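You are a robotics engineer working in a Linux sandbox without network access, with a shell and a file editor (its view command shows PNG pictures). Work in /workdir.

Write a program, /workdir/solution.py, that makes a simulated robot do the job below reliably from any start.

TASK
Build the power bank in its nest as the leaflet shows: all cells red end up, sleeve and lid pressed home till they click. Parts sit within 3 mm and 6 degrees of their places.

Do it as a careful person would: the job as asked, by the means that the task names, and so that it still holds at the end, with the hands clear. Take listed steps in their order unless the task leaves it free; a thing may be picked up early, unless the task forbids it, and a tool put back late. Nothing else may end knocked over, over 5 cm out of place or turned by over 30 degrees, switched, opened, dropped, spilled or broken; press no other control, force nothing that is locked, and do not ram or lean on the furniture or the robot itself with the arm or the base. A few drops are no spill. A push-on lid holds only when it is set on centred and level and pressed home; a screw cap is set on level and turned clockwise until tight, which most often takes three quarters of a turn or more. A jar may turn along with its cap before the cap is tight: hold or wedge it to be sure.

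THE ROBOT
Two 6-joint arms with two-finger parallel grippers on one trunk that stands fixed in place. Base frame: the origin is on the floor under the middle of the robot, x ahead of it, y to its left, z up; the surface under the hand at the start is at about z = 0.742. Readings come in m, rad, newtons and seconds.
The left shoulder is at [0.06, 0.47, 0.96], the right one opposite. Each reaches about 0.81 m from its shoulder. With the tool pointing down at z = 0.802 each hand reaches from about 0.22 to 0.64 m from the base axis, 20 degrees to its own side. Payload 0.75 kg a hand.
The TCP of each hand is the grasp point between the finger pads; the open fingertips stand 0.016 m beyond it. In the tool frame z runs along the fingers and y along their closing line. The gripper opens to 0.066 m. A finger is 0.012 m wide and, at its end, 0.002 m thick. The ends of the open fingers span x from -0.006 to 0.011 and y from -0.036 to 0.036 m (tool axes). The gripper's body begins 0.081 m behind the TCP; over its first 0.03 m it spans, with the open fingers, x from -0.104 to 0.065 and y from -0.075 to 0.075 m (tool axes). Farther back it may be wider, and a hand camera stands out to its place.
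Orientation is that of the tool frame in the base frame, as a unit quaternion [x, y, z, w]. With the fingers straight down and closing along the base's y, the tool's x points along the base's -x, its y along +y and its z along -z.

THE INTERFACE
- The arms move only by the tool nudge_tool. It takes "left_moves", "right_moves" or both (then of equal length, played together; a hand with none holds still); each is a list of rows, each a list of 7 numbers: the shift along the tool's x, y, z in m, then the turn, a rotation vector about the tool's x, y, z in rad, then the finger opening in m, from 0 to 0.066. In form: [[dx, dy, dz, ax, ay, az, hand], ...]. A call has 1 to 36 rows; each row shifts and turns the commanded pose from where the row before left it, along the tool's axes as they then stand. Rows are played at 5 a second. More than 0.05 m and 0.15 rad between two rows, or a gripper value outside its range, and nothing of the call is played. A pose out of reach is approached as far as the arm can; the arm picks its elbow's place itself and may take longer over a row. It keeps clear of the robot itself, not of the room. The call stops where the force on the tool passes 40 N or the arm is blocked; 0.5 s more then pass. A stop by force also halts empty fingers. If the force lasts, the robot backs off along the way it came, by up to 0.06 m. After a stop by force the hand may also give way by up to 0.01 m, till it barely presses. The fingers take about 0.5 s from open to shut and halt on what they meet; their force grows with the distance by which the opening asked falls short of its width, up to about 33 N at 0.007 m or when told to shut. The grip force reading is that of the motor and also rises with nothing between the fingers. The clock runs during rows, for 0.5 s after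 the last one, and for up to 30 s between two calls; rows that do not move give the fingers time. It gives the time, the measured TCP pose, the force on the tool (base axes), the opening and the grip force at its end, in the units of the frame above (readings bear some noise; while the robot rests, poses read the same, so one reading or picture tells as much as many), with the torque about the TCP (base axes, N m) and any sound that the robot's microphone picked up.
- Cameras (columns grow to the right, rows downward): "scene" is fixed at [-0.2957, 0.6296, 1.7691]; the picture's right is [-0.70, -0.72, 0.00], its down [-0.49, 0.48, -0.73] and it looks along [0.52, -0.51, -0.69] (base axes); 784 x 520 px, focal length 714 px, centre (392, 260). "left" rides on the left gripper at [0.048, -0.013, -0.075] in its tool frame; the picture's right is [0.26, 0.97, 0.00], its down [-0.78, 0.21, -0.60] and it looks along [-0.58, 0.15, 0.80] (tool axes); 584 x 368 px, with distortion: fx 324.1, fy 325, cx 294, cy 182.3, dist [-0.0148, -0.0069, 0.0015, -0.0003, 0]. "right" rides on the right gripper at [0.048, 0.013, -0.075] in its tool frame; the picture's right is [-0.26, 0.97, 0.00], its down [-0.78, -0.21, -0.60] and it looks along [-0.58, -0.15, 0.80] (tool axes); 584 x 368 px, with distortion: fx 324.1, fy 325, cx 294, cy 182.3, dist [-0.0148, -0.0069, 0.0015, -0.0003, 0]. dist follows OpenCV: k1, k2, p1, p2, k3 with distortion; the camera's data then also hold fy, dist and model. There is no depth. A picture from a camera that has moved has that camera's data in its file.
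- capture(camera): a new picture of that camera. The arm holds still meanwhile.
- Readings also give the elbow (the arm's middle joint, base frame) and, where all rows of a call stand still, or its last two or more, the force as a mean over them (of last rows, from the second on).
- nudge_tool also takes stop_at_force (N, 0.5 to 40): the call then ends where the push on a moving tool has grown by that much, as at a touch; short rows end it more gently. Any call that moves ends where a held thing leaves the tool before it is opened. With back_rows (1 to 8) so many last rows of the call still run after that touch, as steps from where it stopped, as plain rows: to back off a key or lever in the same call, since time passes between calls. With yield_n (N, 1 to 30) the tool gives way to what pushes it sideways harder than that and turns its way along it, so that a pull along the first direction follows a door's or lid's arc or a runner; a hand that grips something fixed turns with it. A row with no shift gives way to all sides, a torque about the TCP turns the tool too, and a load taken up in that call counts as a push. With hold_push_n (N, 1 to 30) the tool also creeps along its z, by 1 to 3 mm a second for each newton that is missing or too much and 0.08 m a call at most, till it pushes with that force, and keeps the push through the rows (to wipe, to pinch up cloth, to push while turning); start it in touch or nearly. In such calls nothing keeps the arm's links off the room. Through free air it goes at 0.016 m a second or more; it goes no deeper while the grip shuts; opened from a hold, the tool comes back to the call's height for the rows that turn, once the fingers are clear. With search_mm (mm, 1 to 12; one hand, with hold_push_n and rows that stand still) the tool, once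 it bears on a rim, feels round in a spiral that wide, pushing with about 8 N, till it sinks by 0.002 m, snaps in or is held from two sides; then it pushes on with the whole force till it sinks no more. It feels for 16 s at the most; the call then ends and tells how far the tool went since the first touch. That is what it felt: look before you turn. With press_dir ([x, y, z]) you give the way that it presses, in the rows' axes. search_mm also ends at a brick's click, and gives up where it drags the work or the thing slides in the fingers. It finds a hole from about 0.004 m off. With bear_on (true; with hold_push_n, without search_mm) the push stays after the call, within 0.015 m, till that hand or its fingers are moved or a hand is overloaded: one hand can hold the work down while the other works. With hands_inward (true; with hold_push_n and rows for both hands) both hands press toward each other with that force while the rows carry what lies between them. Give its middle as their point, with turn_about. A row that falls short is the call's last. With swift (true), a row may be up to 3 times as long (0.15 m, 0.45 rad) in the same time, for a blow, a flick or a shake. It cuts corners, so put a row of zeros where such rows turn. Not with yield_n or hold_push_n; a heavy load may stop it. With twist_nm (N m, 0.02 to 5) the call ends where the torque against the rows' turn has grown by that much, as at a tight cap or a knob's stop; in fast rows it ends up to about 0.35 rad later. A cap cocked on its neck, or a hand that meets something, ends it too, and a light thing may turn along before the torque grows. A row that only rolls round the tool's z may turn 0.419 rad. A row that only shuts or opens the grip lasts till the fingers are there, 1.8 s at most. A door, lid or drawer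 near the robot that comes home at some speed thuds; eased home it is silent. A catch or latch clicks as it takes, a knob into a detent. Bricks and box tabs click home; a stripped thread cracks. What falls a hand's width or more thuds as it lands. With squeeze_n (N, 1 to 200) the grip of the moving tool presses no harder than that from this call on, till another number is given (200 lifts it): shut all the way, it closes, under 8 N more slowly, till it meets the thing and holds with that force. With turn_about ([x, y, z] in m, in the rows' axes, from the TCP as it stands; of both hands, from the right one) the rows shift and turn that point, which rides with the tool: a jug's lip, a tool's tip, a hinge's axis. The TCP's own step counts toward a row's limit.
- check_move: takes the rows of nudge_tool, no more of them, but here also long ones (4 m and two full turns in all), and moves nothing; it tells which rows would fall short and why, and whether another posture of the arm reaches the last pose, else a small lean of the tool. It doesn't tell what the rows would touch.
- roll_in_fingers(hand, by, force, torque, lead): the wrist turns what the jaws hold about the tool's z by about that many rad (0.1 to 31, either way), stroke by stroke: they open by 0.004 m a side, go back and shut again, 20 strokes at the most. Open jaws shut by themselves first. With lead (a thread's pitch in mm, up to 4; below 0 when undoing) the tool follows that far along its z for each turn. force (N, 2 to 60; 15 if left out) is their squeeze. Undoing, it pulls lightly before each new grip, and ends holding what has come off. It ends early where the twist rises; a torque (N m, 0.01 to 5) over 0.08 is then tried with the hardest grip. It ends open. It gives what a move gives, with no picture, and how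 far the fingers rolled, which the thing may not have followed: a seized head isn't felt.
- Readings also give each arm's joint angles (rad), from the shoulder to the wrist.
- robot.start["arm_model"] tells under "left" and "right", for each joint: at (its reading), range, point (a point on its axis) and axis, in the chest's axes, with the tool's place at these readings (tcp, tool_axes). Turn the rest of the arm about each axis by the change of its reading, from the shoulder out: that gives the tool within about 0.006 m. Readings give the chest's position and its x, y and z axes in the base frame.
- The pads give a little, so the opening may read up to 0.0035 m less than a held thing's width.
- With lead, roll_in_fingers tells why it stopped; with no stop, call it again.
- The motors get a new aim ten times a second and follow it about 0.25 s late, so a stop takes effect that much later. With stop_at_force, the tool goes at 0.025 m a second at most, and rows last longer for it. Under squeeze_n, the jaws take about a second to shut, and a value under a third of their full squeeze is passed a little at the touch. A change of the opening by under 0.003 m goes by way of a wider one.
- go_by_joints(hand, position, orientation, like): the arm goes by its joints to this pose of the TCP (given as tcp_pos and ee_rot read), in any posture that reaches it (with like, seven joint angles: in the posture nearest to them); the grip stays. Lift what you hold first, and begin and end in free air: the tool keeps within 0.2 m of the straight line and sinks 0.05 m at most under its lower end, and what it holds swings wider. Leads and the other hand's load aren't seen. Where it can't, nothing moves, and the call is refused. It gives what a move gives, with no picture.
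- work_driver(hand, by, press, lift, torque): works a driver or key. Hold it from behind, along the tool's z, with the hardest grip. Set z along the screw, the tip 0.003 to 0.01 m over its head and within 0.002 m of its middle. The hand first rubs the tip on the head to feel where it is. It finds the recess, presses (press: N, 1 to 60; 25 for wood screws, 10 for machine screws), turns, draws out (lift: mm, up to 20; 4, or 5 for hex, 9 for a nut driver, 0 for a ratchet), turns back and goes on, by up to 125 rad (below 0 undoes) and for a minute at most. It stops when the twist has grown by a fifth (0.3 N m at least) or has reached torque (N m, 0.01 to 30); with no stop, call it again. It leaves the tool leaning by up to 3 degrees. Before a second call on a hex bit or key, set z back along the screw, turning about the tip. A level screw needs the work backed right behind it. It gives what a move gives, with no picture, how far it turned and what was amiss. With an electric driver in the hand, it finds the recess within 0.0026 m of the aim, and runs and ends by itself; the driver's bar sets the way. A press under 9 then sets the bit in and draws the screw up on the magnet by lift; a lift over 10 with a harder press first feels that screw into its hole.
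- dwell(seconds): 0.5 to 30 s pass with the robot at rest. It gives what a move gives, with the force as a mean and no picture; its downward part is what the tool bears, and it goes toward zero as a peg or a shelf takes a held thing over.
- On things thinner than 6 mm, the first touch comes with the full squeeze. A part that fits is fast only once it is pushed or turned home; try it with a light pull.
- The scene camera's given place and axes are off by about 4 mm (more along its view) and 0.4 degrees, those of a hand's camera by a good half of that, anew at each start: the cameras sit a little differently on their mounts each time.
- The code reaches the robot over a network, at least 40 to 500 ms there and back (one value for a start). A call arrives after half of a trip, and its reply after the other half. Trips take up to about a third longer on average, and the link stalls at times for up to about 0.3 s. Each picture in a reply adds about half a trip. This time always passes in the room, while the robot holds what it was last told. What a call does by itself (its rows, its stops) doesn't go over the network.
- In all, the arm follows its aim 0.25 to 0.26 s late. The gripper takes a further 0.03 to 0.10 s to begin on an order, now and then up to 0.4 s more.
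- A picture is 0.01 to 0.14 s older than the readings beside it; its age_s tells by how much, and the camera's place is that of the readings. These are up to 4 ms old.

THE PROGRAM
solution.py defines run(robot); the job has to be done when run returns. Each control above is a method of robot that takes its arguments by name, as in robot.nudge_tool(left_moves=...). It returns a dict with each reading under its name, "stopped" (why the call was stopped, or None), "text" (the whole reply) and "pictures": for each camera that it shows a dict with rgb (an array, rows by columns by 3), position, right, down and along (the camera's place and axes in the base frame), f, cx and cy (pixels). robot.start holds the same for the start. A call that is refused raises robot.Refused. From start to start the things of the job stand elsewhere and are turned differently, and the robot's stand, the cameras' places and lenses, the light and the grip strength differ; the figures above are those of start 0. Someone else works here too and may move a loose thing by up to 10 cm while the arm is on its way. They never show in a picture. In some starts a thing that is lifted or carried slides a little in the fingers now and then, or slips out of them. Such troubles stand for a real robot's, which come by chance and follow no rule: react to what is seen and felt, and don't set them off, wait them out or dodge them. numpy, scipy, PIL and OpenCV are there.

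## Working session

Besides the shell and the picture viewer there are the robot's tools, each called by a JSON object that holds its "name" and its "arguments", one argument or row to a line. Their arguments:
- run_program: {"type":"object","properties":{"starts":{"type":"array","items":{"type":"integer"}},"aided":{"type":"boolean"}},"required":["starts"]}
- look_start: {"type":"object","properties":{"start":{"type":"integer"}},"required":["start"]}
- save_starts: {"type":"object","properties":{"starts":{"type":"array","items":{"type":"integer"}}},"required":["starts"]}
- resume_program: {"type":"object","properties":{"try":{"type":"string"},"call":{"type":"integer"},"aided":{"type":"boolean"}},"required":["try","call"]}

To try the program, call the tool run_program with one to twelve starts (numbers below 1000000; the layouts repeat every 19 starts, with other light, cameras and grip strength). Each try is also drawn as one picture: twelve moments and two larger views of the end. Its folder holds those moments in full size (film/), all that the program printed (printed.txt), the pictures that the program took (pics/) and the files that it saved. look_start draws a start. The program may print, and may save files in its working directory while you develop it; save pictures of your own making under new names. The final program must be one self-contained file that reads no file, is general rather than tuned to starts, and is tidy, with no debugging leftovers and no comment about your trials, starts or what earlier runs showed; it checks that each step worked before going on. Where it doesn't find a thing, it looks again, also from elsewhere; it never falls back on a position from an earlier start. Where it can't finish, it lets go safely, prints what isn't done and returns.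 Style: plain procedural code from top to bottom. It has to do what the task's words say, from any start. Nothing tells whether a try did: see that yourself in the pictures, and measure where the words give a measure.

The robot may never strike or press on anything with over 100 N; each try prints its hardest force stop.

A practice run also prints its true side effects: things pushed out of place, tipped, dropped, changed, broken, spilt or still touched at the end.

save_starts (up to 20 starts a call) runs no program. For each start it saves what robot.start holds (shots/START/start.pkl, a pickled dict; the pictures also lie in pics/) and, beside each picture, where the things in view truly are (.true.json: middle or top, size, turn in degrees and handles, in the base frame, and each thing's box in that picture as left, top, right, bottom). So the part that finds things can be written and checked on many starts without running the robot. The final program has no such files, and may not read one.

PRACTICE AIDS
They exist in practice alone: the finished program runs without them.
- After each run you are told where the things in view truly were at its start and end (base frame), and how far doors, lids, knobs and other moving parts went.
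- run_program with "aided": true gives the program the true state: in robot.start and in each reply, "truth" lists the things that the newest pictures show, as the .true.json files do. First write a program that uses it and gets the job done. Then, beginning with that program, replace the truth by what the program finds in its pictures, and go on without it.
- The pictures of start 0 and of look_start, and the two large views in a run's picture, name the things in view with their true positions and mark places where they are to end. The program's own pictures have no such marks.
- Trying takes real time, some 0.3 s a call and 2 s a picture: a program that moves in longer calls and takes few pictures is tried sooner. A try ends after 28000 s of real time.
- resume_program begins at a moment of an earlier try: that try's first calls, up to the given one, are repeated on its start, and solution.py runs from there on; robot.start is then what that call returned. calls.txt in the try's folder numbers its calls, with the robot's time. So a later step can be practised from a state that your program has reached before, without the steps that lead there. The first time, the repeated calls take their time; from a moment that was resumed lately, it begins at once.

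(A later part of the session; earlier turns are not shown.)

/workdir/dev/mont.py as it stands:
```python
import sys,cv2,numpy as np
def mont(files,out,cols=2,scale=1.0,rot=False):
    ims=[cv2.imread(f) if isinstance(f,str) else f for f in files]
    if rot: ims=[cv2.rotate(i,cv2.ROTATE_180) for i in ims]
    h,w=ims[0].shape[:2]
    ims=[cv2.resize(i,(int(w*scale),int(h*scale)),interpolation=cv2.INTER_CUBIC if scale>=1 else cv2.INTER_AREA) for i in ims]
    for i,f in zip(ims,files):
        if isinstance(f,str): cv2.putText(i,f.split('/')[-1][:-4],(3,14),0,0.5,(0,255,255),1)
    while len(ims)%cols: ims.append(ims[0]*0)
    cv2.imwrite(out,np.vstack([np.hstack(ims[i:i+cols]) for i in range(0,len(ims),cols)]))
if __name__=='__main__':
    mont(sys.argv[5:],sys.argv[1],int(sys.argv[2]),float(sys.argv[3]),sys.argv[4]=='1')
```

```bash
cd /workdir; cat src/m_search.py
```

```text
# ----------------------------------------------------------------------------
# Searching: where to point a camera, and what to conclude from what it shows.
# ----------------------------------------------------------------------------

FIRST_VIEWS = (  # the point looked at, heading and slant in degrees, and distance; for the left arm
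    ((0.42, 0.10), -15, 33, 0.40), ((0.28, 0.08), -20, 18, 0.35), ((0.30, 0.34), 0, 15, 0.35),
    ((0.43, 0.34), 0, 28, 0.37), ((0.59, 0.32), 0, 42, 0.42), ((0.60, 0.10), -10, 48, 0.55))


def loose_things(job):
    return [thing for thing in known(job) if thing.width and not thing.holder and not thing.built]


def is_sure(thing):
    """A thing is surely there once it has been seen from two directions."""
    return thing.ends_seen > 0 and (np.array(thing.sightings) @ thing.sightings[0]).min() < np.cos(10 * DEG)


def lose(job, thing):
    """Forgets where a thing is; the search for it will begin there."""
    near = np.exp(-(np.linalg.norm((GROUND - middle_of(thing))[..., :2], axis=2) / 0.12) ** 2)
    job.unseen = np.maximum(job.unseen * (0.25 if thing.fallen or is_sure(thing) else 1), 0.1 + near)
    job.mat &= near < 0.88
    thing.pose = thing.holder = None
    job.hints, job.followed = [], []


def unsettle(job, thing):
    """Has a thing looked for afresh from the side before anything relies on its place."""
    doubt(job, thing, free_axes(thing, thing.pose, (4, 4, 2), 3, 5))
    thing.sightings, thing.misses = thing.sightings[-1:], 0


def mistaken(job, view, thing, fit):
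    """Whether the thing turned half round, or another of its colour and width, fits the picture better."""
    blinds, spread = blinds_for(job, view, thing), at_rest(thing, thing.pose, 1.5, 1.5)
    rivals = [locate(view, other.form, thing.pose @ level((0, 0, 0), yaw), spread, blinds)
              for other in job.things if (other.colour, other.width) == (thing.colour, thing.width) and not other.built
              for yaw in (0, np.pi)[other is thing:3 - min(other.folds, 2)]]
    return any(rival.support > fit.support + 0.06 for rival in filter(None, rivals))


def note_ground(job, view):
    """Keeps the maps of where bare mat is, and of where nobody has looked yet or something new lies."""
    points = GROUND.reshape(-1, 3)
    blinds = [(form, T, 4 * MM) for form, T, _ in blinds_for(job, view)]
    away = np.linalg.norm(points - view.pose[:3, 3], axis=1)
    seen = unhidden(view, points, blinds) & (away < 0.5)
    bare = share_of(view, "mat", points[seen, None]) > 0.5
    job.unseen.flat[seen] = np.where(job.mat.flat[seen] & ~bare, 0.5, job.unseen.flat[seen] * away[seen] * 1.2)
    job.mat.flat[seen] = bare
    for thing in loose_things(job):
        if lies_flat(thing, thing.pose):
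            job.mat.flat[hidden(thing.form, thing.pose, middle_of(thing) + 3 * UP, points, 8 * MM)] = True


def take_stock(job, arm):
    """One picture of the table: confirms things, forgets those that are not there, and finds new ones."""
    things = [thing for thing in known(job) if thing.kind in ("nest", "stand")] + loose_things(job)
    view = look(job, arm, things)
    for thing in things:
        fit = view.fits[thing.name]
        if fit and fit.shown > 0.6 and in_range(view, thing, middle_of(thing)):
            if fit.counts and thing.width and thing.folds < ROUND and not is_lying(thing) and mistaken(job, view, thing, fit):
                thing.misses = 2
            elif fit.counts and fit.support > thing.good - 0.1:
                note_sighting(job, view, thing)
            elif fit.shown > 0.8 and not fit.counts and not thing.built:
                thing.misses += 1
        if thing.misses >= min(len(thing.sightings), 2):
            lose(job, thing)
    discover(job, view)
    note_ground(job, view)
    return view


def camera_toward(target, heading, slant, distance):
    """A camera pose that shows the target in the part of the picture that the fingers leave free."""
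    ray = about_z(heading) @ about_y(np.pi - slant) @ UP
    return pose(target - distance * ray, about_z(heading) @ about_y(np.pi - slant - 17 * DEG) @ about_z(np.pi / 2))


def face(job, target, distance, thing=None):
    """Takes a free hand to where its camera sees the target, from a direction not yet tried; gives its arm."""
    cameras = np.array([camera_toward(target, heading * DEG, slant * DEG, distance * farther)
                        for heading in range(0, 360, 20) for slant in (8, 22, 36, 50) for farther in (1, 1.3)])
    rays = unit(target - cameras[:, :3, 3])
    shunned = [ray for point, ray in job.faced[-30:] if size(point - target) < 0.04] + (thing.sightings if thing else [])
    costs = sum(3 * np.exp((rays @ ray - 1) / 0.03) for ray in shunned) + np.tile((0, 1), len(rays) // 2)
    if thing and (not thing.ends_seen or is_lying(thing) and thing.folds < ROUND):
        costs = costs + 5 * (np.abs(rays @ thing.pose[:3, 2]) < 0.5)
    options = []
    for arm in job.arms.values():
        tools = cameras @ inv(arm.mount)
        effort = 0.3 * np.linalg.norm(motor_angles(arm, tools) - arm.joints, axis=1) + posture_cost(arm, tools)
        options += [(cost, arm, tool, ray) for cost, tool, ray in zip(costs + effort, tools, rays)
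                    if np.isfinite(cost) and not load_of(job, arm)]
    cloud, others = cloud_of(known(job)), [other for other in known(job) if other is not thing]
    for _, arm, tool, ray in sorted(options, key=lambda option: option[0]):
        eye = (tool @ arm.mount)[:3, 3]
        if (not any(hidden(other.form, pose_of(other), eye, target[None] - 12 * MM * ray, 3 * MM) for other in others)
                and room_at(job, arm, motor_angles(arm, tool), cloud) > 25 * MM):
            job.faced.append((target, ray))
            arm.opening = WIDE_OPEN
            travel(job, arm, tool)
            return arm
    return None


def least_seen(job):
    """The patch of open table that most needs a look; on or near the mat, and rather where no mat showed."""
    points = GROUND.reshape(-1, 3)
    for thing in known(job):
        job.unseen.flat[hidden(thing.form, pose_of(thing), middle_of(thing) + 3 * UP, points, 4 * MM)] = 0
    beside_mat = cv2.distanceTransform(np.uint8(~job.mat), cv2.DIST_L2, 3) * PITCH
    aside = np.maximum(np.abs(GROUND[..., 1] - job.named["leaflet"].pose[1, 3]) - 0.4, 0)
    need = job.unseen ** 2 * (3 - 2 * job.mat) / (1 + (beside_mat / 0.06) ** 2 + (aside / 0.04) ** 2)
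    inside = within_bounds(job, GROUND)
    return points[(cv2.GaussianBlur(need * inside, (0, 0), 2) * inside).argmax()]


def best_hint(job):
    """The most promising near miss of a thing that is still missing; each place is looked at twice at most."""
    missing = {thing.kind for thing in job.things if thing.pose is None}
    hints = [hint for hint in job.hints
             if hint.thing.kind in missing and within_bounds(job, hint.pose[:3, 3])
             and sum(size(point - hint.pose[:3, 3]) < 0.04 for point in job.followed) < 2
             and not overlaps(job, hint.thing, hint.pose)]
    return max(hints, key=lambda hint: hint.promise + (hint.thing.kind == "stand"), default=None)


def look_at(job, target, distance, thing=None):
    with contextlib.suppress(Trouble):
        arm = face(job, target, distance, thing)
        if arm:
            take_stock(job, arm)


def search(job, most=40):
    """Looks round till every thing has been found and seen from two sides, with so many pictures at most.
    A part that stays missing is taken to have fallen. The cell stand is only in the way, so it is looked
    for only where there is a hint of it."""
    for count in range(most):
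        for thing in job.things:
            thing.fallen |= count == 14 and thing.pose is None and thing.width > 0
        thing = next((thing for thing in known(job) if thing.kind in KINDS and not is_sure(thing)), None)
        missing, hint = any(thing.pose is None for thing in job.things if thing.kind != "stand"), best_hint(job)
        if hint and (hint.thing.kind == "stand" or not thing and count % 3 < 2):
            job.followed.append(hint.pose[:3, 3])
            look_at(job, apply(hint.pose, hint.thing.form["middle"]), 0.17 + hint.thing.form["radius"])
        elif thing:
            sightings = len(thing.sightings)
            look_at(job, middle_of(thing), 0.17 + thing.form["radius"], thing)
            if thing.pose is not None and len(thing.sightings) == sightings:
                thing.misses += 0.5
                if thing.misses >= 1.5:
                    lose(job, thing)
        elif missing:
            target = least_seen(job)
            look_at(job, target + 5 * MM * UP, 0.28)
            job.unseen[np.linalg.norm(GROUND - target, axis=2) < 0.04] *= 0.5
        else:
            return


def survey(job):
    """A first look from high above the near edge of the table, where nothing tall can be in the way."""
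    views = []
    for arm, side in zip(job.arms.values(), SIDES):
        for (x, y), heading, slant, distance in FIRST_VIEWS:
            camera = camera_toward(np.array([x, side * y, TABLE]), side * heading * DEG, slant * DEG, distance)
            with contextlib.suppress(Trouble):
                travel(job, arm, camera @ inv(arm.mount))
            views.append(take_stock(job, arm))
            views[-1].evidence, views[-1].colours = {}, {}
    leaflet, T = job.named["leaflet"], find_leaflet(job, views)
    for thing in known(job):
        if hidden(leaflet.form, T, views[-1].pose[:3, 3], middle_of(thing)[None], -10 * MM) and not is_sure(thing):
            lose(job, thing)
    for arm in job.arms.values():
        arm.fence = T[0, 3] + 75 * MM
    if job.named["nest"].pose is None:
        believe(job, leaflet, T, spread_of(0, 0))
    else:
        believe_on(job, leaflet, job.named["nest"], inv(job.named["nest"].pose) @ T, spread_of(0, 0))
```

```bash
cd /workdir; cat src/l_find.py
```

```text
# ----------------------------------------------------------------------------
# Finding things: rough poses from colours and outlines, then a fit of the shape.
# ----------------------------------------------------------------------------

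WORK_AREA = np.array([(0.16, -0.66), (0.8, 0.58)])
LYING = resting(KINDS["cell"].form, about_y(np.pi / 2))
UNSEEN = 0.4
GRAZING = 0.3
COLOURS = {  # lowest and highest hue, saturation and value; black's value is told in that of the fingers
    "red": ((-20, 0.12, 0.2), (17, 1, 9)),
    "orange": ((12, 0.3, 0.45), (44, 1, 9)),
    "yellow": ((36, 0.25, 0.35), (66, 1, 9)),
    "green": ((120, 0.15, 0.08), (172, 1, 9)),
    "teal": ((168, 0.4, 0.04), (203, 1, 9)),
    "mat": ((198, 0.3, 0.12), (220, 0.85, 9)),
    "blue": ((214, 0.2, 0.3), (245, 1, 9)),
    "ground": ((-30, 0.25, 0.12), (330, 1, 9)),
    "dark": ((-30, 0, 0), (330, 0.28, 0.65)),
    "black": ((-30, 0, 0), (330, 0.25, 2.3)),
    "grey": ((-30, 0, 0.1), (330, 0.28, 9)),
    "pale": ((-30, 0, 0.4), (330, 0.28, 9)),
}


def ground(pitch):
    xs, ys = (np.arange(low, high, pitch) for low, high in WORK_AREA.T)
    return np.array(np.meshgrid(xs, ys, TABLE, indexing="ij"))[..., 0].transpose(1, 2, 0)


PITCH = 10 * MM
GROUND = ground(PITCH)


def within_bounds(job, points, aside=0.6):
    """Whether points lie between the table's edge, which runs just before the mat, and the wall, and not
    at the next workplace."""
    x, y, edge = points[..., 0], points[..., 1], GROUND[np.argmax(job.mat.sum(axis=1) > 15), 0, 0] - 0.03
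    return (x > edge) & (x < job.arms["left"].fence - 0.02) & (np.abs(y - job.named["leaflet"].pose[1, 3]) < aside)


def finger_tint(view):
    """The camera's colour cast, read off the black fingers."""
    pixels = project(view, apply(tool_pose(view.arm), cloud_on(view.jaws)))
    colours = sample(view.rgb, pixels[None, in_picture(view, pixels)])[0] + 1.0
    return np.median(colours / colours.mean(axis=1, keepdims=True), axis=0).astype("f4")


def colour_map(view, colour):
    """1 where the picture has this colour, 0 where it has not, and UNSEEN on the fingers and the border."""
    if colour not in view.colours:
        hsv = cv2.cvtColor(cv2.GaussianBlur(view.rgb, (0, 0), 0.6) / (255 * view.arm.tint), cv2.COLOR_RGB2HSV)
        hsv[..., 0] = (hsv[..., 0] + 30) % 360 - 30
        fingers = np.zeros(hsv.shape[:2], "u1")
        for corners in view.jaws["solids"]:
            pixels = project(view, apply(view.pose @ inv(view.arm.mount), corners[corners[:, 2] > -60 * MM]))
            cv2.fillConvexPoly(fingers, cv2.convexHull(pixels.astype("i4")), 1)
        if colour == "black":
            hsv[..., 2] /= np.median(hsv[fingers > 0, 2])
        shares = np.where(fingers, UNSEEN, cv2.inRange(hsv, *np.array(COLOURS[colour], float)) / 255).astype("f4")
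        shares[(0, -1), :] = shares[:, (0, -1)] = UNSEEN
        view.colours[colour] = shares
    return view.colours[colour]


def share_of(view, colour, points):
    """For each row of points, the share that has this colour."""
    return pick(colour_map(view, colour), project(view, points)).mean(axis=-1)


def in_range(view, thing, points):
    return np.linalg.norm(points - view.pose[:3, 3], axis=-1) < 0.45 + 2 * thing.form["radius"]


def laid_out(spots, points):
    """The points, turned and shifted for each of the spots (x, y, yaw)."""
    flat = (points[:, 0] + 1j * points[:, 1]) * np.exp(1j * spots[:, 2:]) + spots[:, :1] + 1j * spots[:, 1:2]
    return np.stack([flat.real, flat.imag, np.broadcast_to(points[:, 2], flat.shape)], axis=-1)


def spots_round(spots, steps):
    return (spots[:, None] + np.array(list(itertools.product((-1, 0, 1), repeat=3))) * steps).reshape(-1, 3)


def colour_of(thing):
    return "black" if thing.fallen and thing.colour == "dark" else thing.colour


def colour_score(view, thing, stance, spots):
    """The share of a thing that has its colour. A fallen one also has to stand out from what is round
    it, and must not be seen edge on, where any straight line would pass for it."""
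    middle = thing.form["middle"]
    body = middle + 0.75 * (some_of(thing.cloud, 14) - middle)
    score = share_of(view, colour_of(thing), laid_out(spots, apply(stance, body)))
    if thing.fallen and thing.folds < ROUND:
        around = rim(0, 0, 2 * thing.form["high"][0] / MM + 24, thing.width / MM + 24, 12, thing.height / MM / 2)
        around = laid_out(spots, apply(stance, some_of(around[0][1][:, :3], 12)))
        score *= np.minimum(2.5 * (1 - share_of(view, colour_of(thing), around)), 1)
        origins, tips = np.moveaxis(laid_out(spots, apply(stance, np.array([middle, middle + UP]))), 1, 0)
        score *= np.abs((unit(view.pose[:3, 3] - origins) * (tips - origins)).sum(axis=1)) > GRAZING
    for colour, points in thing.marks if stance[2, 2] > 0.5 else ():
        score *= np.minimum(2 * share_of(view, colour, laid_out(spots, apply(stance, points))), 1)
    return score


def outline_score(view, thing, stance, spots, slack):
    """How well the picture bears out the edges that show from above; for a fallen thing, from the camera's side."""
    toward = view.pose[:2, 3] - spots[:, :2]
    quarters = np.round((np.arctan2(toward[:, 1], toward[:, 0]) - spots[:, 2]) / (np.pi / 2)) % 4 * thing.fallen
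    scores = np.zeros(len(spots))
    for quarter in np.unique(quarters):
        eye, own = apply(inv(stance), about_z(quarter * np.pi / 2) @ (0.5 * thing.fallen, 0, 2)), quarters == quarter
        rows = edges_seen_from(thing.form, eye)
        rows = some_of(rows[~hidden(thing.form, np.eye(4), eye, rows[:, :3])], 48)
        pixels = project(view, laid_out(spots[own], apply(stance, rows[:, :3])))
        tangents = project(view, laid_out(spots[own], apply(stance, rows[:, :3] + MM * rows[:, 3:6]))) - pixels
        layer = np.round(np.arctan2(tangents[..., 0], -tangents[..., 1]) * BEARINGS / (2 * np.pi)).astype(int)
        evidence = pick(evidence_maps(view, slack), pixels, BEARINGS + layer % BEARINGS)
        scores[own] = evidence @ rows[:, 10] / (255 * rows[:, 10].sum())
    return scores


def best_apart(spots, scores, apart, count):
    """The best of the spots, no two of which are nearer to each other than `apart` on all axes."""
    best, scores = [], scores.copy()
    while len(best) < count and scores.max(initial=0) > 0:
        best.append(scores.argmax())
        away = spots - spots[best[-1]]
        scores[(np.abs(np.c_[away[:, :2], wrap(away[:, 2])]) < apart).all(axis=1)] = 0
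    return best


def rough_poses(job, view, thing, stance, blinds, count):
    """Where things of this kind may stand in the picture, the likeliest first."""
    pitch = max(4 * MM, thing.form["radius"] / 10)
    turns = 2 * np.pi / (thing.folds if abs(stance[2, 2]) > 0.99 else 1 if thing.fallen else 2)
    steps = np.array([pitch, pitch, min(turns, max(pitch / thing.form["radius"] * 2, 10 * DEG))])
    middles = ground(pitch).reshape(-1, 3) * (1, 1, 0) + apply(stance, thing.form["middle"])
    near = pick(cv2.dilate(colour_map(view, colour_of(thing)), np.ones((7, 7))), project(view, middles)) > 0.5
    if thing.fallen:
        near &= within_bounds(job, middles)
    elif thing.kind == "stand" and job.named["leaflet"].pose is not None:
        near &= within_bounds(job, middles, 0.45)
    middles = middles[near & in_range(view, thing, middles)]
    middles = middles[unhidden(view, middles, blinds)]
    yaws = np.arange(0, turns - 0.01, steps[2])
    spots = some_of(np.c_[np.repeat(middles[:, :2], len(yaws), axis=0), np.tile(yaws, len(middles))], 30000)
    for slack, keep in ((4, 60), (3, 30), (2, count)):
        scores = colour_score(view, thing, stance, spots)
        order = np.argsort(-scores)[:min(np.sum(scores > 0.45), 6000)]
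        spots, scores = spots[order], scores[order] * outline_score(view, thing, stance, spots[order], slack)
        best = best_apart(spots, scores, (2.5 * pitch, 2.5 * pitch, 0.5), keep)
        found, steps = [(scores[k], level((*spots[k, :2], 0), spots[k, 2]) @ stance) for k in best], steps / 2
        spots = spots_round(spots[best], steps)
    return found


def end_over_end(T):
    return T @ pose(UP * 65 * MM, about_y(np.pi))


def red_end_seen(view, T, blinds):
    """Whether the top of a cell at T is its red end; None if the picture shows neither end well."""
    for is_top, end in ((True, T), (False, end_over_end(T))):
        points = apply(end, ring(0, 0, 12, 64.5)[0][1][:, :3])
        facing = unit(view.pose[:3, 3] - points.mean(axis=0)) @ end[:3, 2]
        points = points[unhidden(view, points, blinds)]
        if facing > 0.38 and len(points) >= 6:
            red, green = (share_of(view, colour, points) for colour in ("red", "green"))
            return is_top if red > 0.3 else not is_top if green > 0.8 and red == 0 else None
    return None


def lies_flat(thing, T):
    """Whether a thing at T lies on the mat with one of its faces."""
    return np.abs(T[2, :3]).max() > np.cos(2 * DEG) and abs(lowest_of([(thing.form, T)]) - MAT) < MM


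def at_rest(thing, T, shift, yaw):
    """What is known of a thing found at T: it rests on something, and one that is not upright may lean."""
    if thing.fallen:
        height, tilt = (1, 0.7) if lies_flat(thing, T) else (7, 8)
    else:
        height, tilt = (4, 4) if tilt_of(T) > 0.5 else (thing.foot[1] / MM, 0.5)
    return free_axes(thing, T, (shift, shift, height), tilt, yaw)


def keep_above_mat(job, thing):
    """Tells the filter that a thing's lowest corner is not below the mat."""
    for _ in range(3):
        corner = min(apply(thing.pose, thing.form["corners"]), key=lambda point: point[2])
        if corner[2] < MAT - MM:
            row = np.zeros(len(job.spread))
            row[thing.slot:thing.slot + 6] = carried_to(thing.pose[:3, 3], corner)[2]
            doubt(job, thing, spread_of((0, 0, (MAT - corner[2]) / MM), 0))
            gain = job.spread @ row / (row @ job.spread @ row + (0.5 * MM) ** 2)
            correct(job, gain * (MAT - corner[2]))
            job.spread -= np.outer(gain, row @ job.spread)


def stances_of(job, thing):
    """The poses over the ground in which to look for a thing, in groups that are tried one after the
    other. A thing that fell may lie any way up, lean on something, or lie on top of something."""
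    if not thing.fallen:
        return [[raised(stance, TABLE + thing.foot[0])] for stance in [np.eye(4)] + [LYING] * (thing.kind == "cell")]
    tops = [apply(other.pose, UP * other.height)[2] - MAT for other in job.things if other.built]
    floors = np.unique(np.round(np.r_[0, 1, np.array(tops) / (12 * MM)])) * 12 * MM + MAT
    eighths = range(-7 if thing.folds == 1 else 0, 9)
    turns = [(0, k) for k in eighths] + [(k, 0) for k in eighths if k % 8 and thing.folds < ROUND]
    return [[raised(resting(thing.form, turn(np.array([x, y, 0]) * np.pi / 8)), floor)
             for x, y in turns for floor in (floors if (x + y) % 4 == 0 else floors[:1])]]


def first_fit(job, view, thing, T, blinds):
    """Fits a thing near a rough pose, whose distance is less sure than its direction."""
    thing.pose = T
    rows = errors_in_view(job, view.arm, thing)[:, :48]
    ray = unit(middle_of(thing) - view.pose[:3, 3])
    across = (np.eye(3) - np.outer(ray, ray)) @ carried_to(T[:3, 3], middle_of(thing))[:3]
    thing.pose = None
    spread = rows @ job.spread[:48, :48] @ rows.T + at_rest(thing, T, 60, 6) + spread_of(0.1, 0.1)
    spread = np.linalg.inv(np.linalg.inv(spread) + across.T @ across / (2 * MM + thing.form["radius"] / 30) ** 2)
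    return locate(view, thing.form, T, spread, blinds)


def overlaps(job, thing, T):
    """Whether a thing at T would stand where another one is. One that fell may be in or on a built one."""
    middle = thing.form["middle"]
    core = apply(T, middle + 0.6 * (some_of(thing.cloud, 60) - middle))
    for other in known(job):
        local = apply(inv(pose_of(other)), core)
        inside = ((local > other.form["low"]) & (local < other.form["high"])).all(axis=1)
        holds = (other.kind, thing.kind) in (("stand", "cell"), ("nest", "cell"))
        if inside.mean() > 0.4 and not holds and not (thing.fallen and other.built and other.colour != thing.colour):
            return True
    return False


def floats(job, thing, T):
    """Whether a thing at T would hang in the air."""
    return (lowest_of([(thing.form, T)]) > TABLE + 25 * MM
            and distance_to(thing.form, T, cloud_of(known(job))) > 10 * MM)


def ways_up(thing, T):
    """T, and for a fallen thing also T turned over in each way that keeps its outline."""
    if not thing.fallen or thing.kind == "cell":
        return [T]
    middle = pose(UP * thing.height / 2)
    poses = [T @ middle @ pose(R=turn(np.pi * axis)) @ inv(middle) for axis in np.eye(3)[:3 if thing.folds == 1 else 1]]
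    return [T] + [raised(P, lowest_of([(thing.form, T)]) - lowest_of([(thing.form, P)])) for P in poses]


def proposals(job, view, thing):
    """Good fits of a thing in this picture, each with its rough pose; those that fall a little short are
    kept as hints. Of a fallen thing's fits only the best one is given, and rather a flat one."""
    blinds, fits = blinds_for(job, view), []
    for stances in stances_of(job, thing):
        rough = [(score + 0.1 * thing.fallen * lies_flat(thing, T), T)
                 for stance in stances for score, T in rough_poses(job, view, thing, stance, blinds, 4)
                 if score > 0.3 and not (thing.fallen and (floats(job, thing, T) or overlaps(job, thing, T)))]
        for score, T in [(score, P) for score, T in sorted(rough, key=lambda option: -option[0])[:14] for P in ways_up(thing, T)]:
            good, whole = thing.good, 0.85 if thing.kind == "stand" else 0.6
            if thing.kind == "cell" and tilt_of(T) > 0.5:
                good, whole, T = 0.75, 0.9, end_over_end(T) if red_end_seen(view, T, blinds) == False else T
            elif thing.fallen:
                good = max(good, 0.77 * (tilt_of(T) > 0.5)) - 0.1 * lies_flat(thing, T)
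            fit = first_fit(job, view, thing, T, blinds)
            if not fit or overlaps(job, thing, fit.pose):
                continue
            if thing.fallen and colour_score(view, thing, fit.pose, np.zeros((1, 3))) < 0.65:
                continue
            promise = fit.support - good + 0.15 * min(fit.shown - whole, 0)
            if fit.support > good and fit.shown > whole:
                fits.append((fit, T, thing))
            elif promise > (-0.05 if thing.kind == "stand" else -0.12) and fit.shown > 0.4:
                job.hints.append(Record(thing=thing, pose=fit.pose, promise=promise + score / 2))
        if fits:
            break
    fits.sort(key=lambda proposal: -proposal[0].evidence - 15 * lies_flat(thing, proposal[1]))
    return fits[:1] if thing.fallen else fits


def discover(job, view):
    """Looks in a picture for all things whose place is not known. Where two would fit, the better fit wins."""
    while True:
        missing = {thing.kind: thing for thing in job.things if thing.pose is None and thing.kind in KINDS}
        found = [proposal for thing in missing.values() for proposal in proposals(job, view, thing)]
        if not found:
            return
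        fit, T, thing = max(found, key=lambda proposal: proposal[0].support)
        believe(job, thing, T, at_rest(thing, T, 60, 30))
        absorb(job, view, thing, fit)
        thing.sightings, thing.ends_seen = [], int(thing.kind != "cell")
        note_sighting(job, view, thing)


def note_sighting(job, view, thing):
    """For a cell, each picture that shows one of its ends votes on which way round it is."""
    thing.sightings.append(unit(middle_of(thing) - view.pose[:3, 3]))
    thing.misses = 0
    right_way = red_end_seen(view, thing.pose, blinds_for(job, view, thing)) if thing.kind == "cell" else None
    thing.ends_seen += {True: 1, False: -1, None: 0}[right_way]
    if thing.ends_seen < 0:
        turn_ends(job, thing)
    if thing.fallen:
        keep_above_mat(job, thing)


def turn_ends(job, cell):
    believe(job, cell, end_over_end(cell.pose), free_axes(cell, cell.pose, 3, 4, 4))
    cell.ends_seen = 1


def find_leaflet(job, views):
    """The leaflet stands where, in all pictures, its margins look pale and unlike what shows just beyond them."""
    def margins(gap):
        along, heights = np.linspace(-190, 190, 14), np.linspace(15, 245, 9)
        x, z = np.array([(x, gap) for x in along] + [(k * (211 - gap), z) for k in SIDES for z in heights]).T
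        return np.c_[x, 0.572 * z - 96, z + 4.5] * MM + BARE_TABLE * UP

    def agreement(view, spots, gap):
        inside, outside = (project(view, laid_out(spots, margins(k * gap))) for k in SIDES)
        step = np.linalg.norm(sample(view.rgb, inside).astype("f4") - sample(view.rgb, outside), axis=-1)
        seen = pick(colour_map(view, "pale"), outside) != np.float32(UNSEEN)
        return (seen * (pick(colour_map(view, "pale"), inside) == 1) * np.minimum(step / 40, 1)).sum(axis=1)

    for view in views:
        view.pose = tool_pose(view.arm, view.joints) @ view.arm.mount
    steps = np.array([16 * MM, 16 * MM, 6 * DEG])
    spots = np.array([(x, y, yaw) for x, y, _ in ground(steps[0]).reshape(-1, 3) if x > 0.4
                      for yaw in np.arange(-132 * DEG, -47 * DEG, steps[2])])
    for gap in (12, 8, 5, 3):
        scores = sum(agreement(view, spots, gap) for view in views)
        best, steps = spots[best_apart(spots, scores, 1.5 * steps, 30)], steps / 2
        spots = spots_round(best, steps)
    return level((*best[0, :2], BARE_TABLE), best[0, 2])
```

```bash
cd /workdir; cat dev/lib.py | head -60; cat dev/show.py; ls dev
```

```text
import glob,pickle,json,time,sys,os
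for _f in sorted(glob.glob('/workdir/src/*.py')): exec(compile(open(_f).read(),_f,'exec'))
sys.path.insert(0,'/workdir/dev')
from mont import mont
np.set_printoptions(precision=2,suppress=True,linewidth=200)
SC=np.repeat([MM,DEG],3)
def overlay(view,items,blinds=(),S=3,box=None,pad=12,px=520,gamma=0.8):
    im=cv2.resize((255*(view.rgb[:,:,::-1]/255)**gamma).astype('u1'),None,fx=S,fy=S,interpolation=cv2.INTER_CUBIC);U=[]
    for form,T in items:
        rows,_=visible_edges(view,form,T,[(f,t,0) for f,t in items if t is not T]+list(blinds));u=project(view,apply(T,rows[:,:3]))
        for p in u: cv2.circle(im,tuple(np.round(((p+.5)*S-.5)*8).astype(int)),9,(255,0,255),-1,cv2.LINE_AA,3)
        U.append(u)
    if box=='all': return cv2.resize(im,None,fx=px/im.shape[1],fy=px/im.shape[1],interpolation=cv2.INTER_AREA)[::-1,::-1].copy()
    U=np.vstack(U)
    if box is None: c=(U.min(0)+U.max(0))/2;r=np.ptp(U,axis=0).max()/2+pad
    else: c,r=np.array(box[:2]),box[2]
    A=np.array([[-1,0,(c[0]+r)*S],[0,-1,(c[1]+r)*S]])*(px/(2*r*S))
    return cv2.warpAffine(im,A,(px,px),flags=cv2.INTER_AREA)
def bundle(build,par,free,views,Ts,iters=6,R=2.0):
    par=dict(par)
    for it in range(iters):
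        form=build(par);forms=[build({**par,k:par[k]+1e-2}) for k in free]
        N=len(free)+6*len(views);H=np.eye(N)*1e-2;b=np.zeros(N);rs=[]
        for i,(v,T) in enumerate(zip(views,Ts)):
            eye=v.pose[:3,3];E=edges_seen_from(form,apply(inv(T),eye));P=apply(T,E[:,:3])
            ok=~hidden(form,T,eye,P)&unhidden(v,P,getattr(v,'blinds',()))
            u,n,mo=outline(v,E[ok],T)
            off,w=nearest_edges(v,u,n,E[ok,9],R);w=w*E[ok,10]/(1+(off/(R/3))**2)**2
            J=np.zeros((ok.sum(),N))
            for j,f in enumerate(forms):
                E2=edges_seen_from(f,apply(inv(T),eye))
                if len(E2)==len(E): J[:,j]=((project(v,apply(T,E2[ok,:3]))-u)*n).sum(1)/1e-2
            J[:,len(free)+6*i:][:,:6]=np.einsum('ni,nij->nj',n,mo)
            H+=J.T@(J*w[:,None]);b+=J.T@(w*off);rs.append(np.sqrt((w*off**2).sum()/w.sum()))
        x=np.linalg.solve(H,b)
        for j,k in enumerate(free): par[k]+=x[j]
        Ts=[moved(T,x[len(free)+6*i:][:6]) for i,T in enumerate(Ts)]
    sd=np.sqrt(np.diag(np.linalg.inv(H)))*0.3
    print(', '.join(f'{k}={par[k]:.2f}'+(f'({sd[j]:.2f})' if sd[j]>.08 else '') for j,k in enumerate(free)),'rms',np.round(np.mean(rs),2))
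    return par,Ts
import sys
sys.path.insert(0,'/workdir/dev')
from lib import *
def load(run):
    f=glob.glob(f'/workdir/runs/{run}*/log.pkl')[0];return pickle.load(open(f,'rb'))
def show(run,idx,cols=3,px=580,names=None,crop=False):
    job,LOG,V=load(run)[:3];forms={**{k:x.form for k,x in KINDS.items()},**{t.name:t.form for t in job.things if t.kind not in KINDS or t.kind=="cell"}};ims=[]
    for i in idx:
        v=V[i]
        if hasattr(v,'jpg'): v.rgb=cv2.imdecode(v.jpg,1)
        it=[(forms[n],v.poses[n]) for n in (names or v.fits) if n in v.poses]
        im=overlay(v,it,[(jaws_shape(round(v.gap/MM)),v.tool,0)],box=None if crop else 'all',px=px)
        cv2.putText(im,f'{i} {v.tag}',(3,14),0,.5,(0,255,255));ims.append(im)
    mont(ims,'/workdir/v/a.png',cols)
if __name__=='__main__':
    show(sys.argv[1],eval(sys.argv[2]),int(sys.argv[3]),int(sys.argv[4]),sys.argv[5].split(',') if len(sys.argv)>5 and sys.argv[5] else None,len(sys.argv)>6)
an10.py
an11.py
an12.py
an13.py
an14.py
an15.py
an16.py
an5.py
an6.py
an8.py
an9.py
base.py
bench.py
cal0_left.pkl
cal0_right.pkl
ck.py
ckl.py
col.pkl
col.py
col2.py
cu.py
cz.py
deck.pkl
dt.py
dt2.py
dt2_0.pkl
dt2_1.pkl
dt3.py
dt4.py
dt5.py
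dt6.py
dt7.py
dt8.py
dt9.py
e1.py
e10.py
e11.py
e12.py
e2.py
e3.py
e4.py
e5.py
e6.py
e7.py
e8.py
e9.py
ed.py
fit2_blue.pkl
fit2_cage.pkl
fit2_cap.pkl
fit2_cell.pkl
fit2_green.pkl
fit2_lid.pkl
fit2_nest.pkl
fit2_red.pkl
fit2_sleeve.pkl
fit_blue.pkl
fit_cage.pkl
fit_cap.pkl
fit_cell.pkl
fit_green.pkl
fit_lid.pkl
fit_nest.pkl
fit_red.pkl
fit_sleeve.pkl
fitfinger.py
fitmodels.py
fu.py
gam.py
grip.py
h1.py
h2.py
jl.py
job0.pkl
job_20.pkl
job_21.pkl
job_22.pkl
job_23.pkl
job_24.pkl
job_26.pkl
job_27.pkl
job_29.pkl
job_32.pkl
job_33.pkl
job_34.pkl
job_36.pkl
joint.py
kin.py
last3.py
leads.py
leaf.py
lib.py
log4.pkl
log5.pkl
maps.py
mc.py
mk.sh
mont.py
nests.pkl
nests.py
refit.py
refit2.py
refit3.py
refit4.py
rest1.py
show.py
spec.py
state.py
state46.py
state48.py
state52.py
sv.py
t_ekf.py
trk.py
truth0.py
truths.py
x1.py
x10.py
x11.py
x2.py
x3.py
x4.py
x5.py
x6.py
x7.py
x8.py
x9.py
```

```bash
cd /workdir; cat src/e_vision.py src/h_look.py; cat dev/dt9.py
```

```text
# ----------------------------------------------------------------------------
# Pictures: laying a shape's edges onto the edges that a picture shows.
# ----------------------------------------------------------------------------

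GAMMA = 2.2
BEARINGS = 16


def view_of(picture):
    """A picture with its lens. Edges are measured in linear light, where blur does not shift them."""
    light = (((np.arange(256) + 0.5) / 256) ** GAMMA).astype("f4")[picture["rgb"]]
    axes = np.array([picture["right"], picture["down"], picture["along"]]).T
    grey = picture["rgb"].astype("f4").mean(axis=2)
    grain = np.median(np.abs(cv2.Laplacian(cv2.GaussianBlur(grey, (0, 0), 0.6), cv2.CV_32F)))
    return Record(rgb=picture["rgb"], light=cv2.GaussianBlur(light, (0, 0), 0.6), faint=0.8 + 0.5 * grain,
                  stated=pose(picture["position"], Rotation.from_matrix(axes).as_matrix()),
                  focal=np.array([picture["f"], picture.get("fy", picture["f"])]),
                  centre=np.array([picture["cx"], picture["cy"]]) - 0.5,
                  dist=np.array(picture.get("dist", np.zeros(5)), float), evidence={}, colours={})


def project(view, points):
    p = (points - view.pose[:3, 3]) @ view.pose[:3, :3]
    x, y = np.moveaxis(np.clip(p[..., :2] / np.maximum(p[..., 2:], MM), -2, 2), -1, 0)
    k1, k2, p1, p2, k3 = view.dist
    r = x * x + y * y
    gain = 1 + r * (k1 + r * (k2 + r * k3))
    bent = (x * gain + 2 * p1 * x * y + p2 * (r + 2 * x * x), y * gain + p1 * (r + 2 * y * y) + 2 * p2 * x * y)
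    return np.stack(bent, axis=-1) * view.focal + view.centre


def in_picture(view, pixels, border=4):
    height, width = view.rgb.shape[:2]
    return (pixels > border).all(axis=-1) & (pixels < (width - 1 - border, height - 1 - border)).all(axis=-1)


def sample(image, pixels):
    grid = pixels.astype("f4").reshape(len(pixels), -1, 2)
    values = cv2.remap(image, grid, None, cv2.INTER_LINEAR, borderMode=cv2.BORDER_REPLICATE)
    return values.reshape(pixels.shape[:-1] + (-1,))


def pick(image, pixels, *layer):
    """The values of the nearest pixels."""
    u, v = (np.clip(pixels[..., k] + 0.5, 0, image.shape[-1 - k] - 1).astype(int) for k in (0, 1))
    return image[(*layer, v, u)]


def unhidden(view, points, blinds):
    """Which points lie in the picture and behind none of the blinds: (shape, pose, growth)."""
    eye = view.pose[:3, 3]
    seen = in_picture(view, project(view, points))
    nearer = points + 1.5 * MM * unit(eye - points)
    for form, T, grow in blinds:
        middle = apply(T, form["middle"]) - eye
        rays = nearer - eye
        along = np.clip(rays @ middle / (rays * rays).sum(axis=1), 0, 1)
        near = seen & (np.linalg.norm(rays * along[:, None] - middle, axis=1) < form["radius"] + grow)
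        if near.any():
            seen[near] = ~hidden(form, T, eye, nearer[near], grow)
    return seen


def visible_edges(view, form, T, blinds):
    """The shape's edge rows that the camera can see, and their share of all that face it. On a shape
    that stands on edge or is seen edge on, either side of an edge may be the brighter."""
    eye = apply(inv(T), view.pose[:3, 3])
    rows = edges_seen_from(form, eye)
    rows = rows[~hidden(form, np.eye(4), eye, rows[:, :3])]
    rows[:, 9] *= (abs(T[2, 2]) > 0.6) & (np.abs(unit(eye - rows[:, :3])[:, 2]) > 0.2)
    seen = unhidden(view, apply(T, rows[:, :3]), blinds)
    return rows[seen], seen.sum() / max(len(seen), 1)


def outline(view, rows, T):
    """Edge rows in the picture: pixels, inward normals, and the pixels' motion per step of the pose."""
    points, axes = apply(T, rows[:, :3]), view.pose[:3, :3]
    p = (points - view.pose[:3, 3]) @ axes
    flow = (axes.T[:2] - (p[:, :2] / p[:, 2:])[:, :, None] * axes[:, 2]) * (view.focal / p[:, 2:])[:, :, None]
    tangent = np.einsum("nij,nj->ni", flow, rows[:, 3:6] @ T[:3, :3].T)
    inward = np.einsum("nij,nj->ni", flow, rows[:, 6:9] @ T[:3, :3].T)
    normal = unit(np.c_[-tangent[:, 1], tangent[:, 0]])
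    normal[(normal * inward).sum(axis=1) < 0] *= -1
    motion = np.concatenate([flow, np.cross((points - T[:3, 3])[:, None], flow)], axis=2)
    return project(view, points), normal, motion


def nearest_edges(view, pixels, normal, inside, reach):
    """For each pixel: how far along its normal the best edge lies, and how distinct it is (0 to 1)."""
    s = np.arange(-reach - 1.5, reach + 1.6, 0.5)
    across = pixels[:, None] + s[:, None] * normal[:, None]
    profile = sum(sample(view.light, across + k * normal[:, None, ::-1] * (1, -1)) for k in (-1.2, 0, 1.2)) / 3
    profile *= 255 / GAMMA * profile.mean(axis=(1, 2), keepdims=True) ** (1 / GAMMA - 1)
    slope = profile[:, 2:] - profile[:, :-2]
    strength = np.sqrt((slope * slope).mean(axis=2))
    middle = strength[:, 1:-1]
    peak = (middle >= strength[:, :-2]) & (middle > strength[:, 2:]) & (middle > view.faint)
    peak &= inside[:, None] * slope[:, 1:-1].mean(axis=2) > -0.3 * middle
    score = peak * middle / (middle + 8) * np.exp(-0.5 * (s[2:-2] / (0.6 * reach)) ** 2)
    i, k = np.arange(len(pixels)), score.argmax(axis=1)
    before, at, after = strength[i, k], strength[i, k + 1], strength[i, k + 2]
    offset = s[k + 2] + np.clip(0.25 * (before - after) / np.minimum(before - 2 * at + after, -1e-6), -0.5, 0.5)
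    return offset, (score[i, k] > 0) * (at / (at + 3 * view.faint)) ** 2


def evidence_maps(view, slack):
    """Per bearing, how surely an edge that brightens that way lies within `slack` pixels of each pixel."""
    if not view.evidence:
        smooth = cv2.GaussianBlur(view.rgb.astype("f4"), (0, 0), 0.8)
        gx, gy = (cv2.Sobel(smooth, cv2.CV_32F, *d, scale=1 / 8) for d in ((1, 0), (0, 1)))
        xx, yy, xy = (cv2.transform(g, np.full((1, 3), 1 / 3)) for g in (gx * gx, gy * gy, gx * gy))
        strength, angle = np.sqrt(xx + yy), 0.5 * np.arctan2(2 * xy, xx - yy)
        c, s = np.cos(angle), np.sin(angle)
        here = np.indices(angle.shape, dtype="f4")
        beside = [cv2.remap(strength, here[1] + k * c, here[0] + k * s, cv2.INTER_LINEAR) for k in (1, -1)]
        ridge = (strength >= np.maximum(*beside)) * strength ** 2 / (strength ** 2 + (2.5 * view.faint) ** 2)
        brightens = (gx.mean(axis=2) * c + gy.mean(axis=2) * s) / (strength + 1e-6)
        maps = []
        for a in np.arange(BEARINGS) * 2 * np.pi / BEARINGS:
            agree = c * float(np.cos(a)) + s * float(np.sin(a))
            maps.append(ridge * np.clip(8 * np.abs(agree) - 6.7, 0, 1) * (agree * brightens > -0.3))
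        view.evidence[0] = (np.array(maps) * 255).astype("u1")
    if slack not in view.evidence:
        disc = cv2.getStructuringElement(cv2.MORPH_ELLIPSE, (2 * slack + 1, 2 * slack + 1))
        maps = np.array([cv2.GaussianBlur(cv2.dilate(m, disc), (0, 0), 0.6 * slack) for m in view.evidence[0]])
        maps[:, (0, -1)] = maps[:, :, (0, -1)] = 0
        view.evidence[slack] = np.r_[maps, np.maximum(maps, np.roll(maps, BEARINGS // 2, axis=0))]
    return view.evidence[slack]


def likely_poses(view, rows, T, spread, count):
    """Scores a grid of poses within the covariance `spread` of T; gives the best as (score, pose)."""
    rows = some_of(rows, 90)
    pixels, normal, motion = outline(view, rows, T)
    root = np.linalg.cholesky(spread + 1e-12 * np.eye(6))
    across = np.einsum("ni,nij->nj", normal, motion) @ root
    _, sway, ways = np.linalg.svd(across / np.sqrt(len(rows)), full_matrices=False)
    pitch = 1.2
    while np.prod(2 * np.round(2.6 * sway / pitch) + 1) > 12000:
        pitch *= 1.15
    axes = [np.arange(-n, n + 1) * pitch / max(s, 1e-9) for s, n in zip(sway, np.round(2.6 * sway / pitch))]
    grid = np.stack(np.meshgrid(*axes), axis=-1).reshape(-1, len(axes))
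    grid = grid[(grid * grid).sum(axis=1) < 3.3 ** 2]
    steps = grid @ ways @ root.T
    maps = evidence_maps(view, int(min(round(pitch), 5)))
    bearing = np.arctan2(normal[:, 1], normal[:, 0]) + np.pi * (rows[:, 9] == DARKER)
    layer = np.round(bearing * BEARINGS / (2 * np.pi)).astype(int) % BEARINGS + BEARINGS * (rows[:, 9] == EITHER)
    evidence = pick(maps, pixels + np.tensordot(steps, motion, (1, 2)), layer)
    score = evidence @ rows[:, 10] / (255 * rows[:, 10].sum()) - 0.004 * (grid * grid).sum(axis=1)
    best = []
    while len(best) < count and score.max() > 0:
        k = score.argmax()
        best.append((score[k], moved(T, steps[k])))
        score[np.linalg.norm((grid - grid[k]) * sway, axis=1) < 2.1 * pitch] = 0
    return best


def refine(view, form, start, T, spread, blinds, reaches=(3.5, 2.5, 2.0, 1.5)):
    """Fits a shape from `start`, held near T by the covariance `spread`; None if too little of it shows.

    The answer gives the pose, the share of the visible edges that the picture bears out (support), how
    many more it bears out than not (evidence), and its knowledge of the pose as a matrix and a gradient."""
    hold, fitted = np.linalg.inv(spread + 1e-12 * np.eye(6)), start
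    for i, reach in enumerate(reaches):
        if i % 2 == 0:
            rows, shown = visible_edges(view, form, fitted, blinds)
        if len(rows) < 12:
            return None
        pixels, normal, motion = outline(view, rows, fitted)
        offset, distinct = nearest_edges(view, pixels, normal, rows[:, 9], reach)
        J, step = np.einsum("ni,nij->nj", normal, motion), np.zeros(6)
        for scale in (reach, reach / 2, reach / 3):
            weight = distinct * rows[:, 10] / (1 + ((offset - J @ step) / scale) ** 2) ** 2
            weight /= 0.25 ** 2 + 0.04 ** 2 * weight.sum()
            knowledge = J.T @ (J * weight[:, None])
            step = np.linalg.solve(knowledge + hold, J.T @ (weight * offset) + hold @ step_between(fitted, T))
        fitted, miss = moved(fitted, step), offset - J @ step
    borne = np.minimum(distinct / 0.2, 1) / (1 + (miss / 0.7) ** 4)
    away = step_between(T, fitted)
    return Record(pose=fitted, support=borne @ rows[:, 10] / rows[:, 10].sum(), shown=shown,
                  evidence=(2 * borne - 1) @ rows[:, 10], knowledge=knowledge,
                  gradient=J.T @ (weight * miss), surprise=np.sqrt(away @ hold @ away))


def locate(view, form, T, spread, blinds, tries=3):
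    """The best fit of a shape that is expected at T with the covariance `spread`, or None."""
    rows, _ = visible_edges(view, form, T, blinds)
    if len(rows) < 12:
        return None
    _, normal, motion = outline(view, rows, T)
    J = np.einsum("ni,nij->nj", normal, motion)
    starts = [T]
    if np.einsum("ni,ij,nj->", J, spread, J) / len(J) > 1.2 ** 2:
        starts += [start for _, start in likely_poses(view, rows, T, spread, tries)]
    fits = [refine(view, form, start, T, spread, blinds) for start in starts]
    return max(filter(None, fits), key=lambda fit: fit.support - 0.004 * fit.surprise ** 2, default=None)
# ----------------------------------------------------------------------------
# Looking: every picture keeps the things in it, and the arm's errors, up to date.
# ----------------------------------------------------------------------------

def known(job):
    return [thing for thing in job.things if thing.pose is not None]


def middle_of(thing):
    return apply(pose_of(thing), thing.form["middle"])


def blinds_for(job, view, thing=None):
    """What may hide a thing in this view: the fingers and all other things."""
    jaws = (view.jaws, view.pose @ inv(view.arm.mount), MM)
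    return [jaws] + [(other.form, pose_of(other), 0.3 * MM) for other in known(job) if other is not thing]


def take_view(job, arm):
    view = view_of(job.robot.capture(camera=arm.hand)["pictures"][arm.hand])
    set_joints(job, arm, joints_near(arm.hand, arm.joints, view.stated @ inv(arm.stated_mount), 1e-4))
    view.arm, view.joints, view.pose, view.fits = arm, arm.joints, tool_pose(arm) @ arm.mount, {}
    view.jaws = jaws_shape(round(arm.gap / MM))
    return view


def track(job, view, thing, blinds, leeway=0):
    """Fits a thing where it is expected. A fit that counts goes into the filter."""
    rows = errors_in_view(job, view.arm, thing)
    spread = 2 * rows @ job.spread @ rows.T + spread_of(0.3, 0.2)
    fit = locate(view, thing.form, pose_of(thing), spread, blinds)
    if fit:
        vague = np.trace(spread[:3, :3]) > (12 * MM) ** 2
        fit.counts = fit.support + leeway > (thing.good if vague else thing.fair) and fit.shown > (0.6 if vague else 0.15)
        if fit.counts:
            absorb(job, view, thing, fit)
    return fit


def look(job, arm, things):
    view = take_view(job, arm)
    for thing in things:
        if thing.pose is not None:
            view.fits[thing.name] = track(job, view, thing, blinds_for(job, view, thing))
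    return view


def confirmed(view, thing):
    fit = view.fits.get(thing.name)
    return bool(fit) and fit.counts
import sys;sys.path.insert(0,'/workdir/dev')
from dt7 import *
def fresh(job):
    for t in job.things:
        vars(t).update(vars(KINDS.get(t.kind) or kind(leaflet_shape(),'pale')));t.fallen=getattr(t,'fallen',False)
def test(job,V,i,name,verbose=False):
    v=V[i];restore_view(job,v);th=job.named[name];th.pose=None;th.fallen=True;job.hints=[];t0=time.time()
    b=th.built;th.built=False
    for t in job.things: t.built=t.built and t.pose is not None
    ps=proposals(job,v,th);dt=time.time()-t0
    s=' '.join(f'{(apply(f.pose,th.form["middle"])*1e3).round()} up {f.pose[2,:3].round(2)} sup {f.support:.2f} sh {f.shown:.1f} ev {f.evidence:.0f}' for f,T,_ in ps)
    print(i,name,'%.1fs'%dt,s or 'hints '+' '.join(f'{(apply(h.pose,th.form["middle"])*1e3).round()} {h.promise:.2f}' for h in job.hints[:2]))
    return ps
if __name__=='__main__':
    job,LOG,V=load(sys.argv[1]);fresh(job);ims=[]
    for i in eval(sys.argv[2]):
        for f,T,th in test(job,V,i,sys.argv[3]):
            im=overlay(V[i],[(th.form,f.pose)],px=200);cv2.putText(im,str(i),(3,14),0,.5,(0,255,255));ims.append(im)
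    if ims: mont(ims[:12],'/workdir/v/a.png',6)
```

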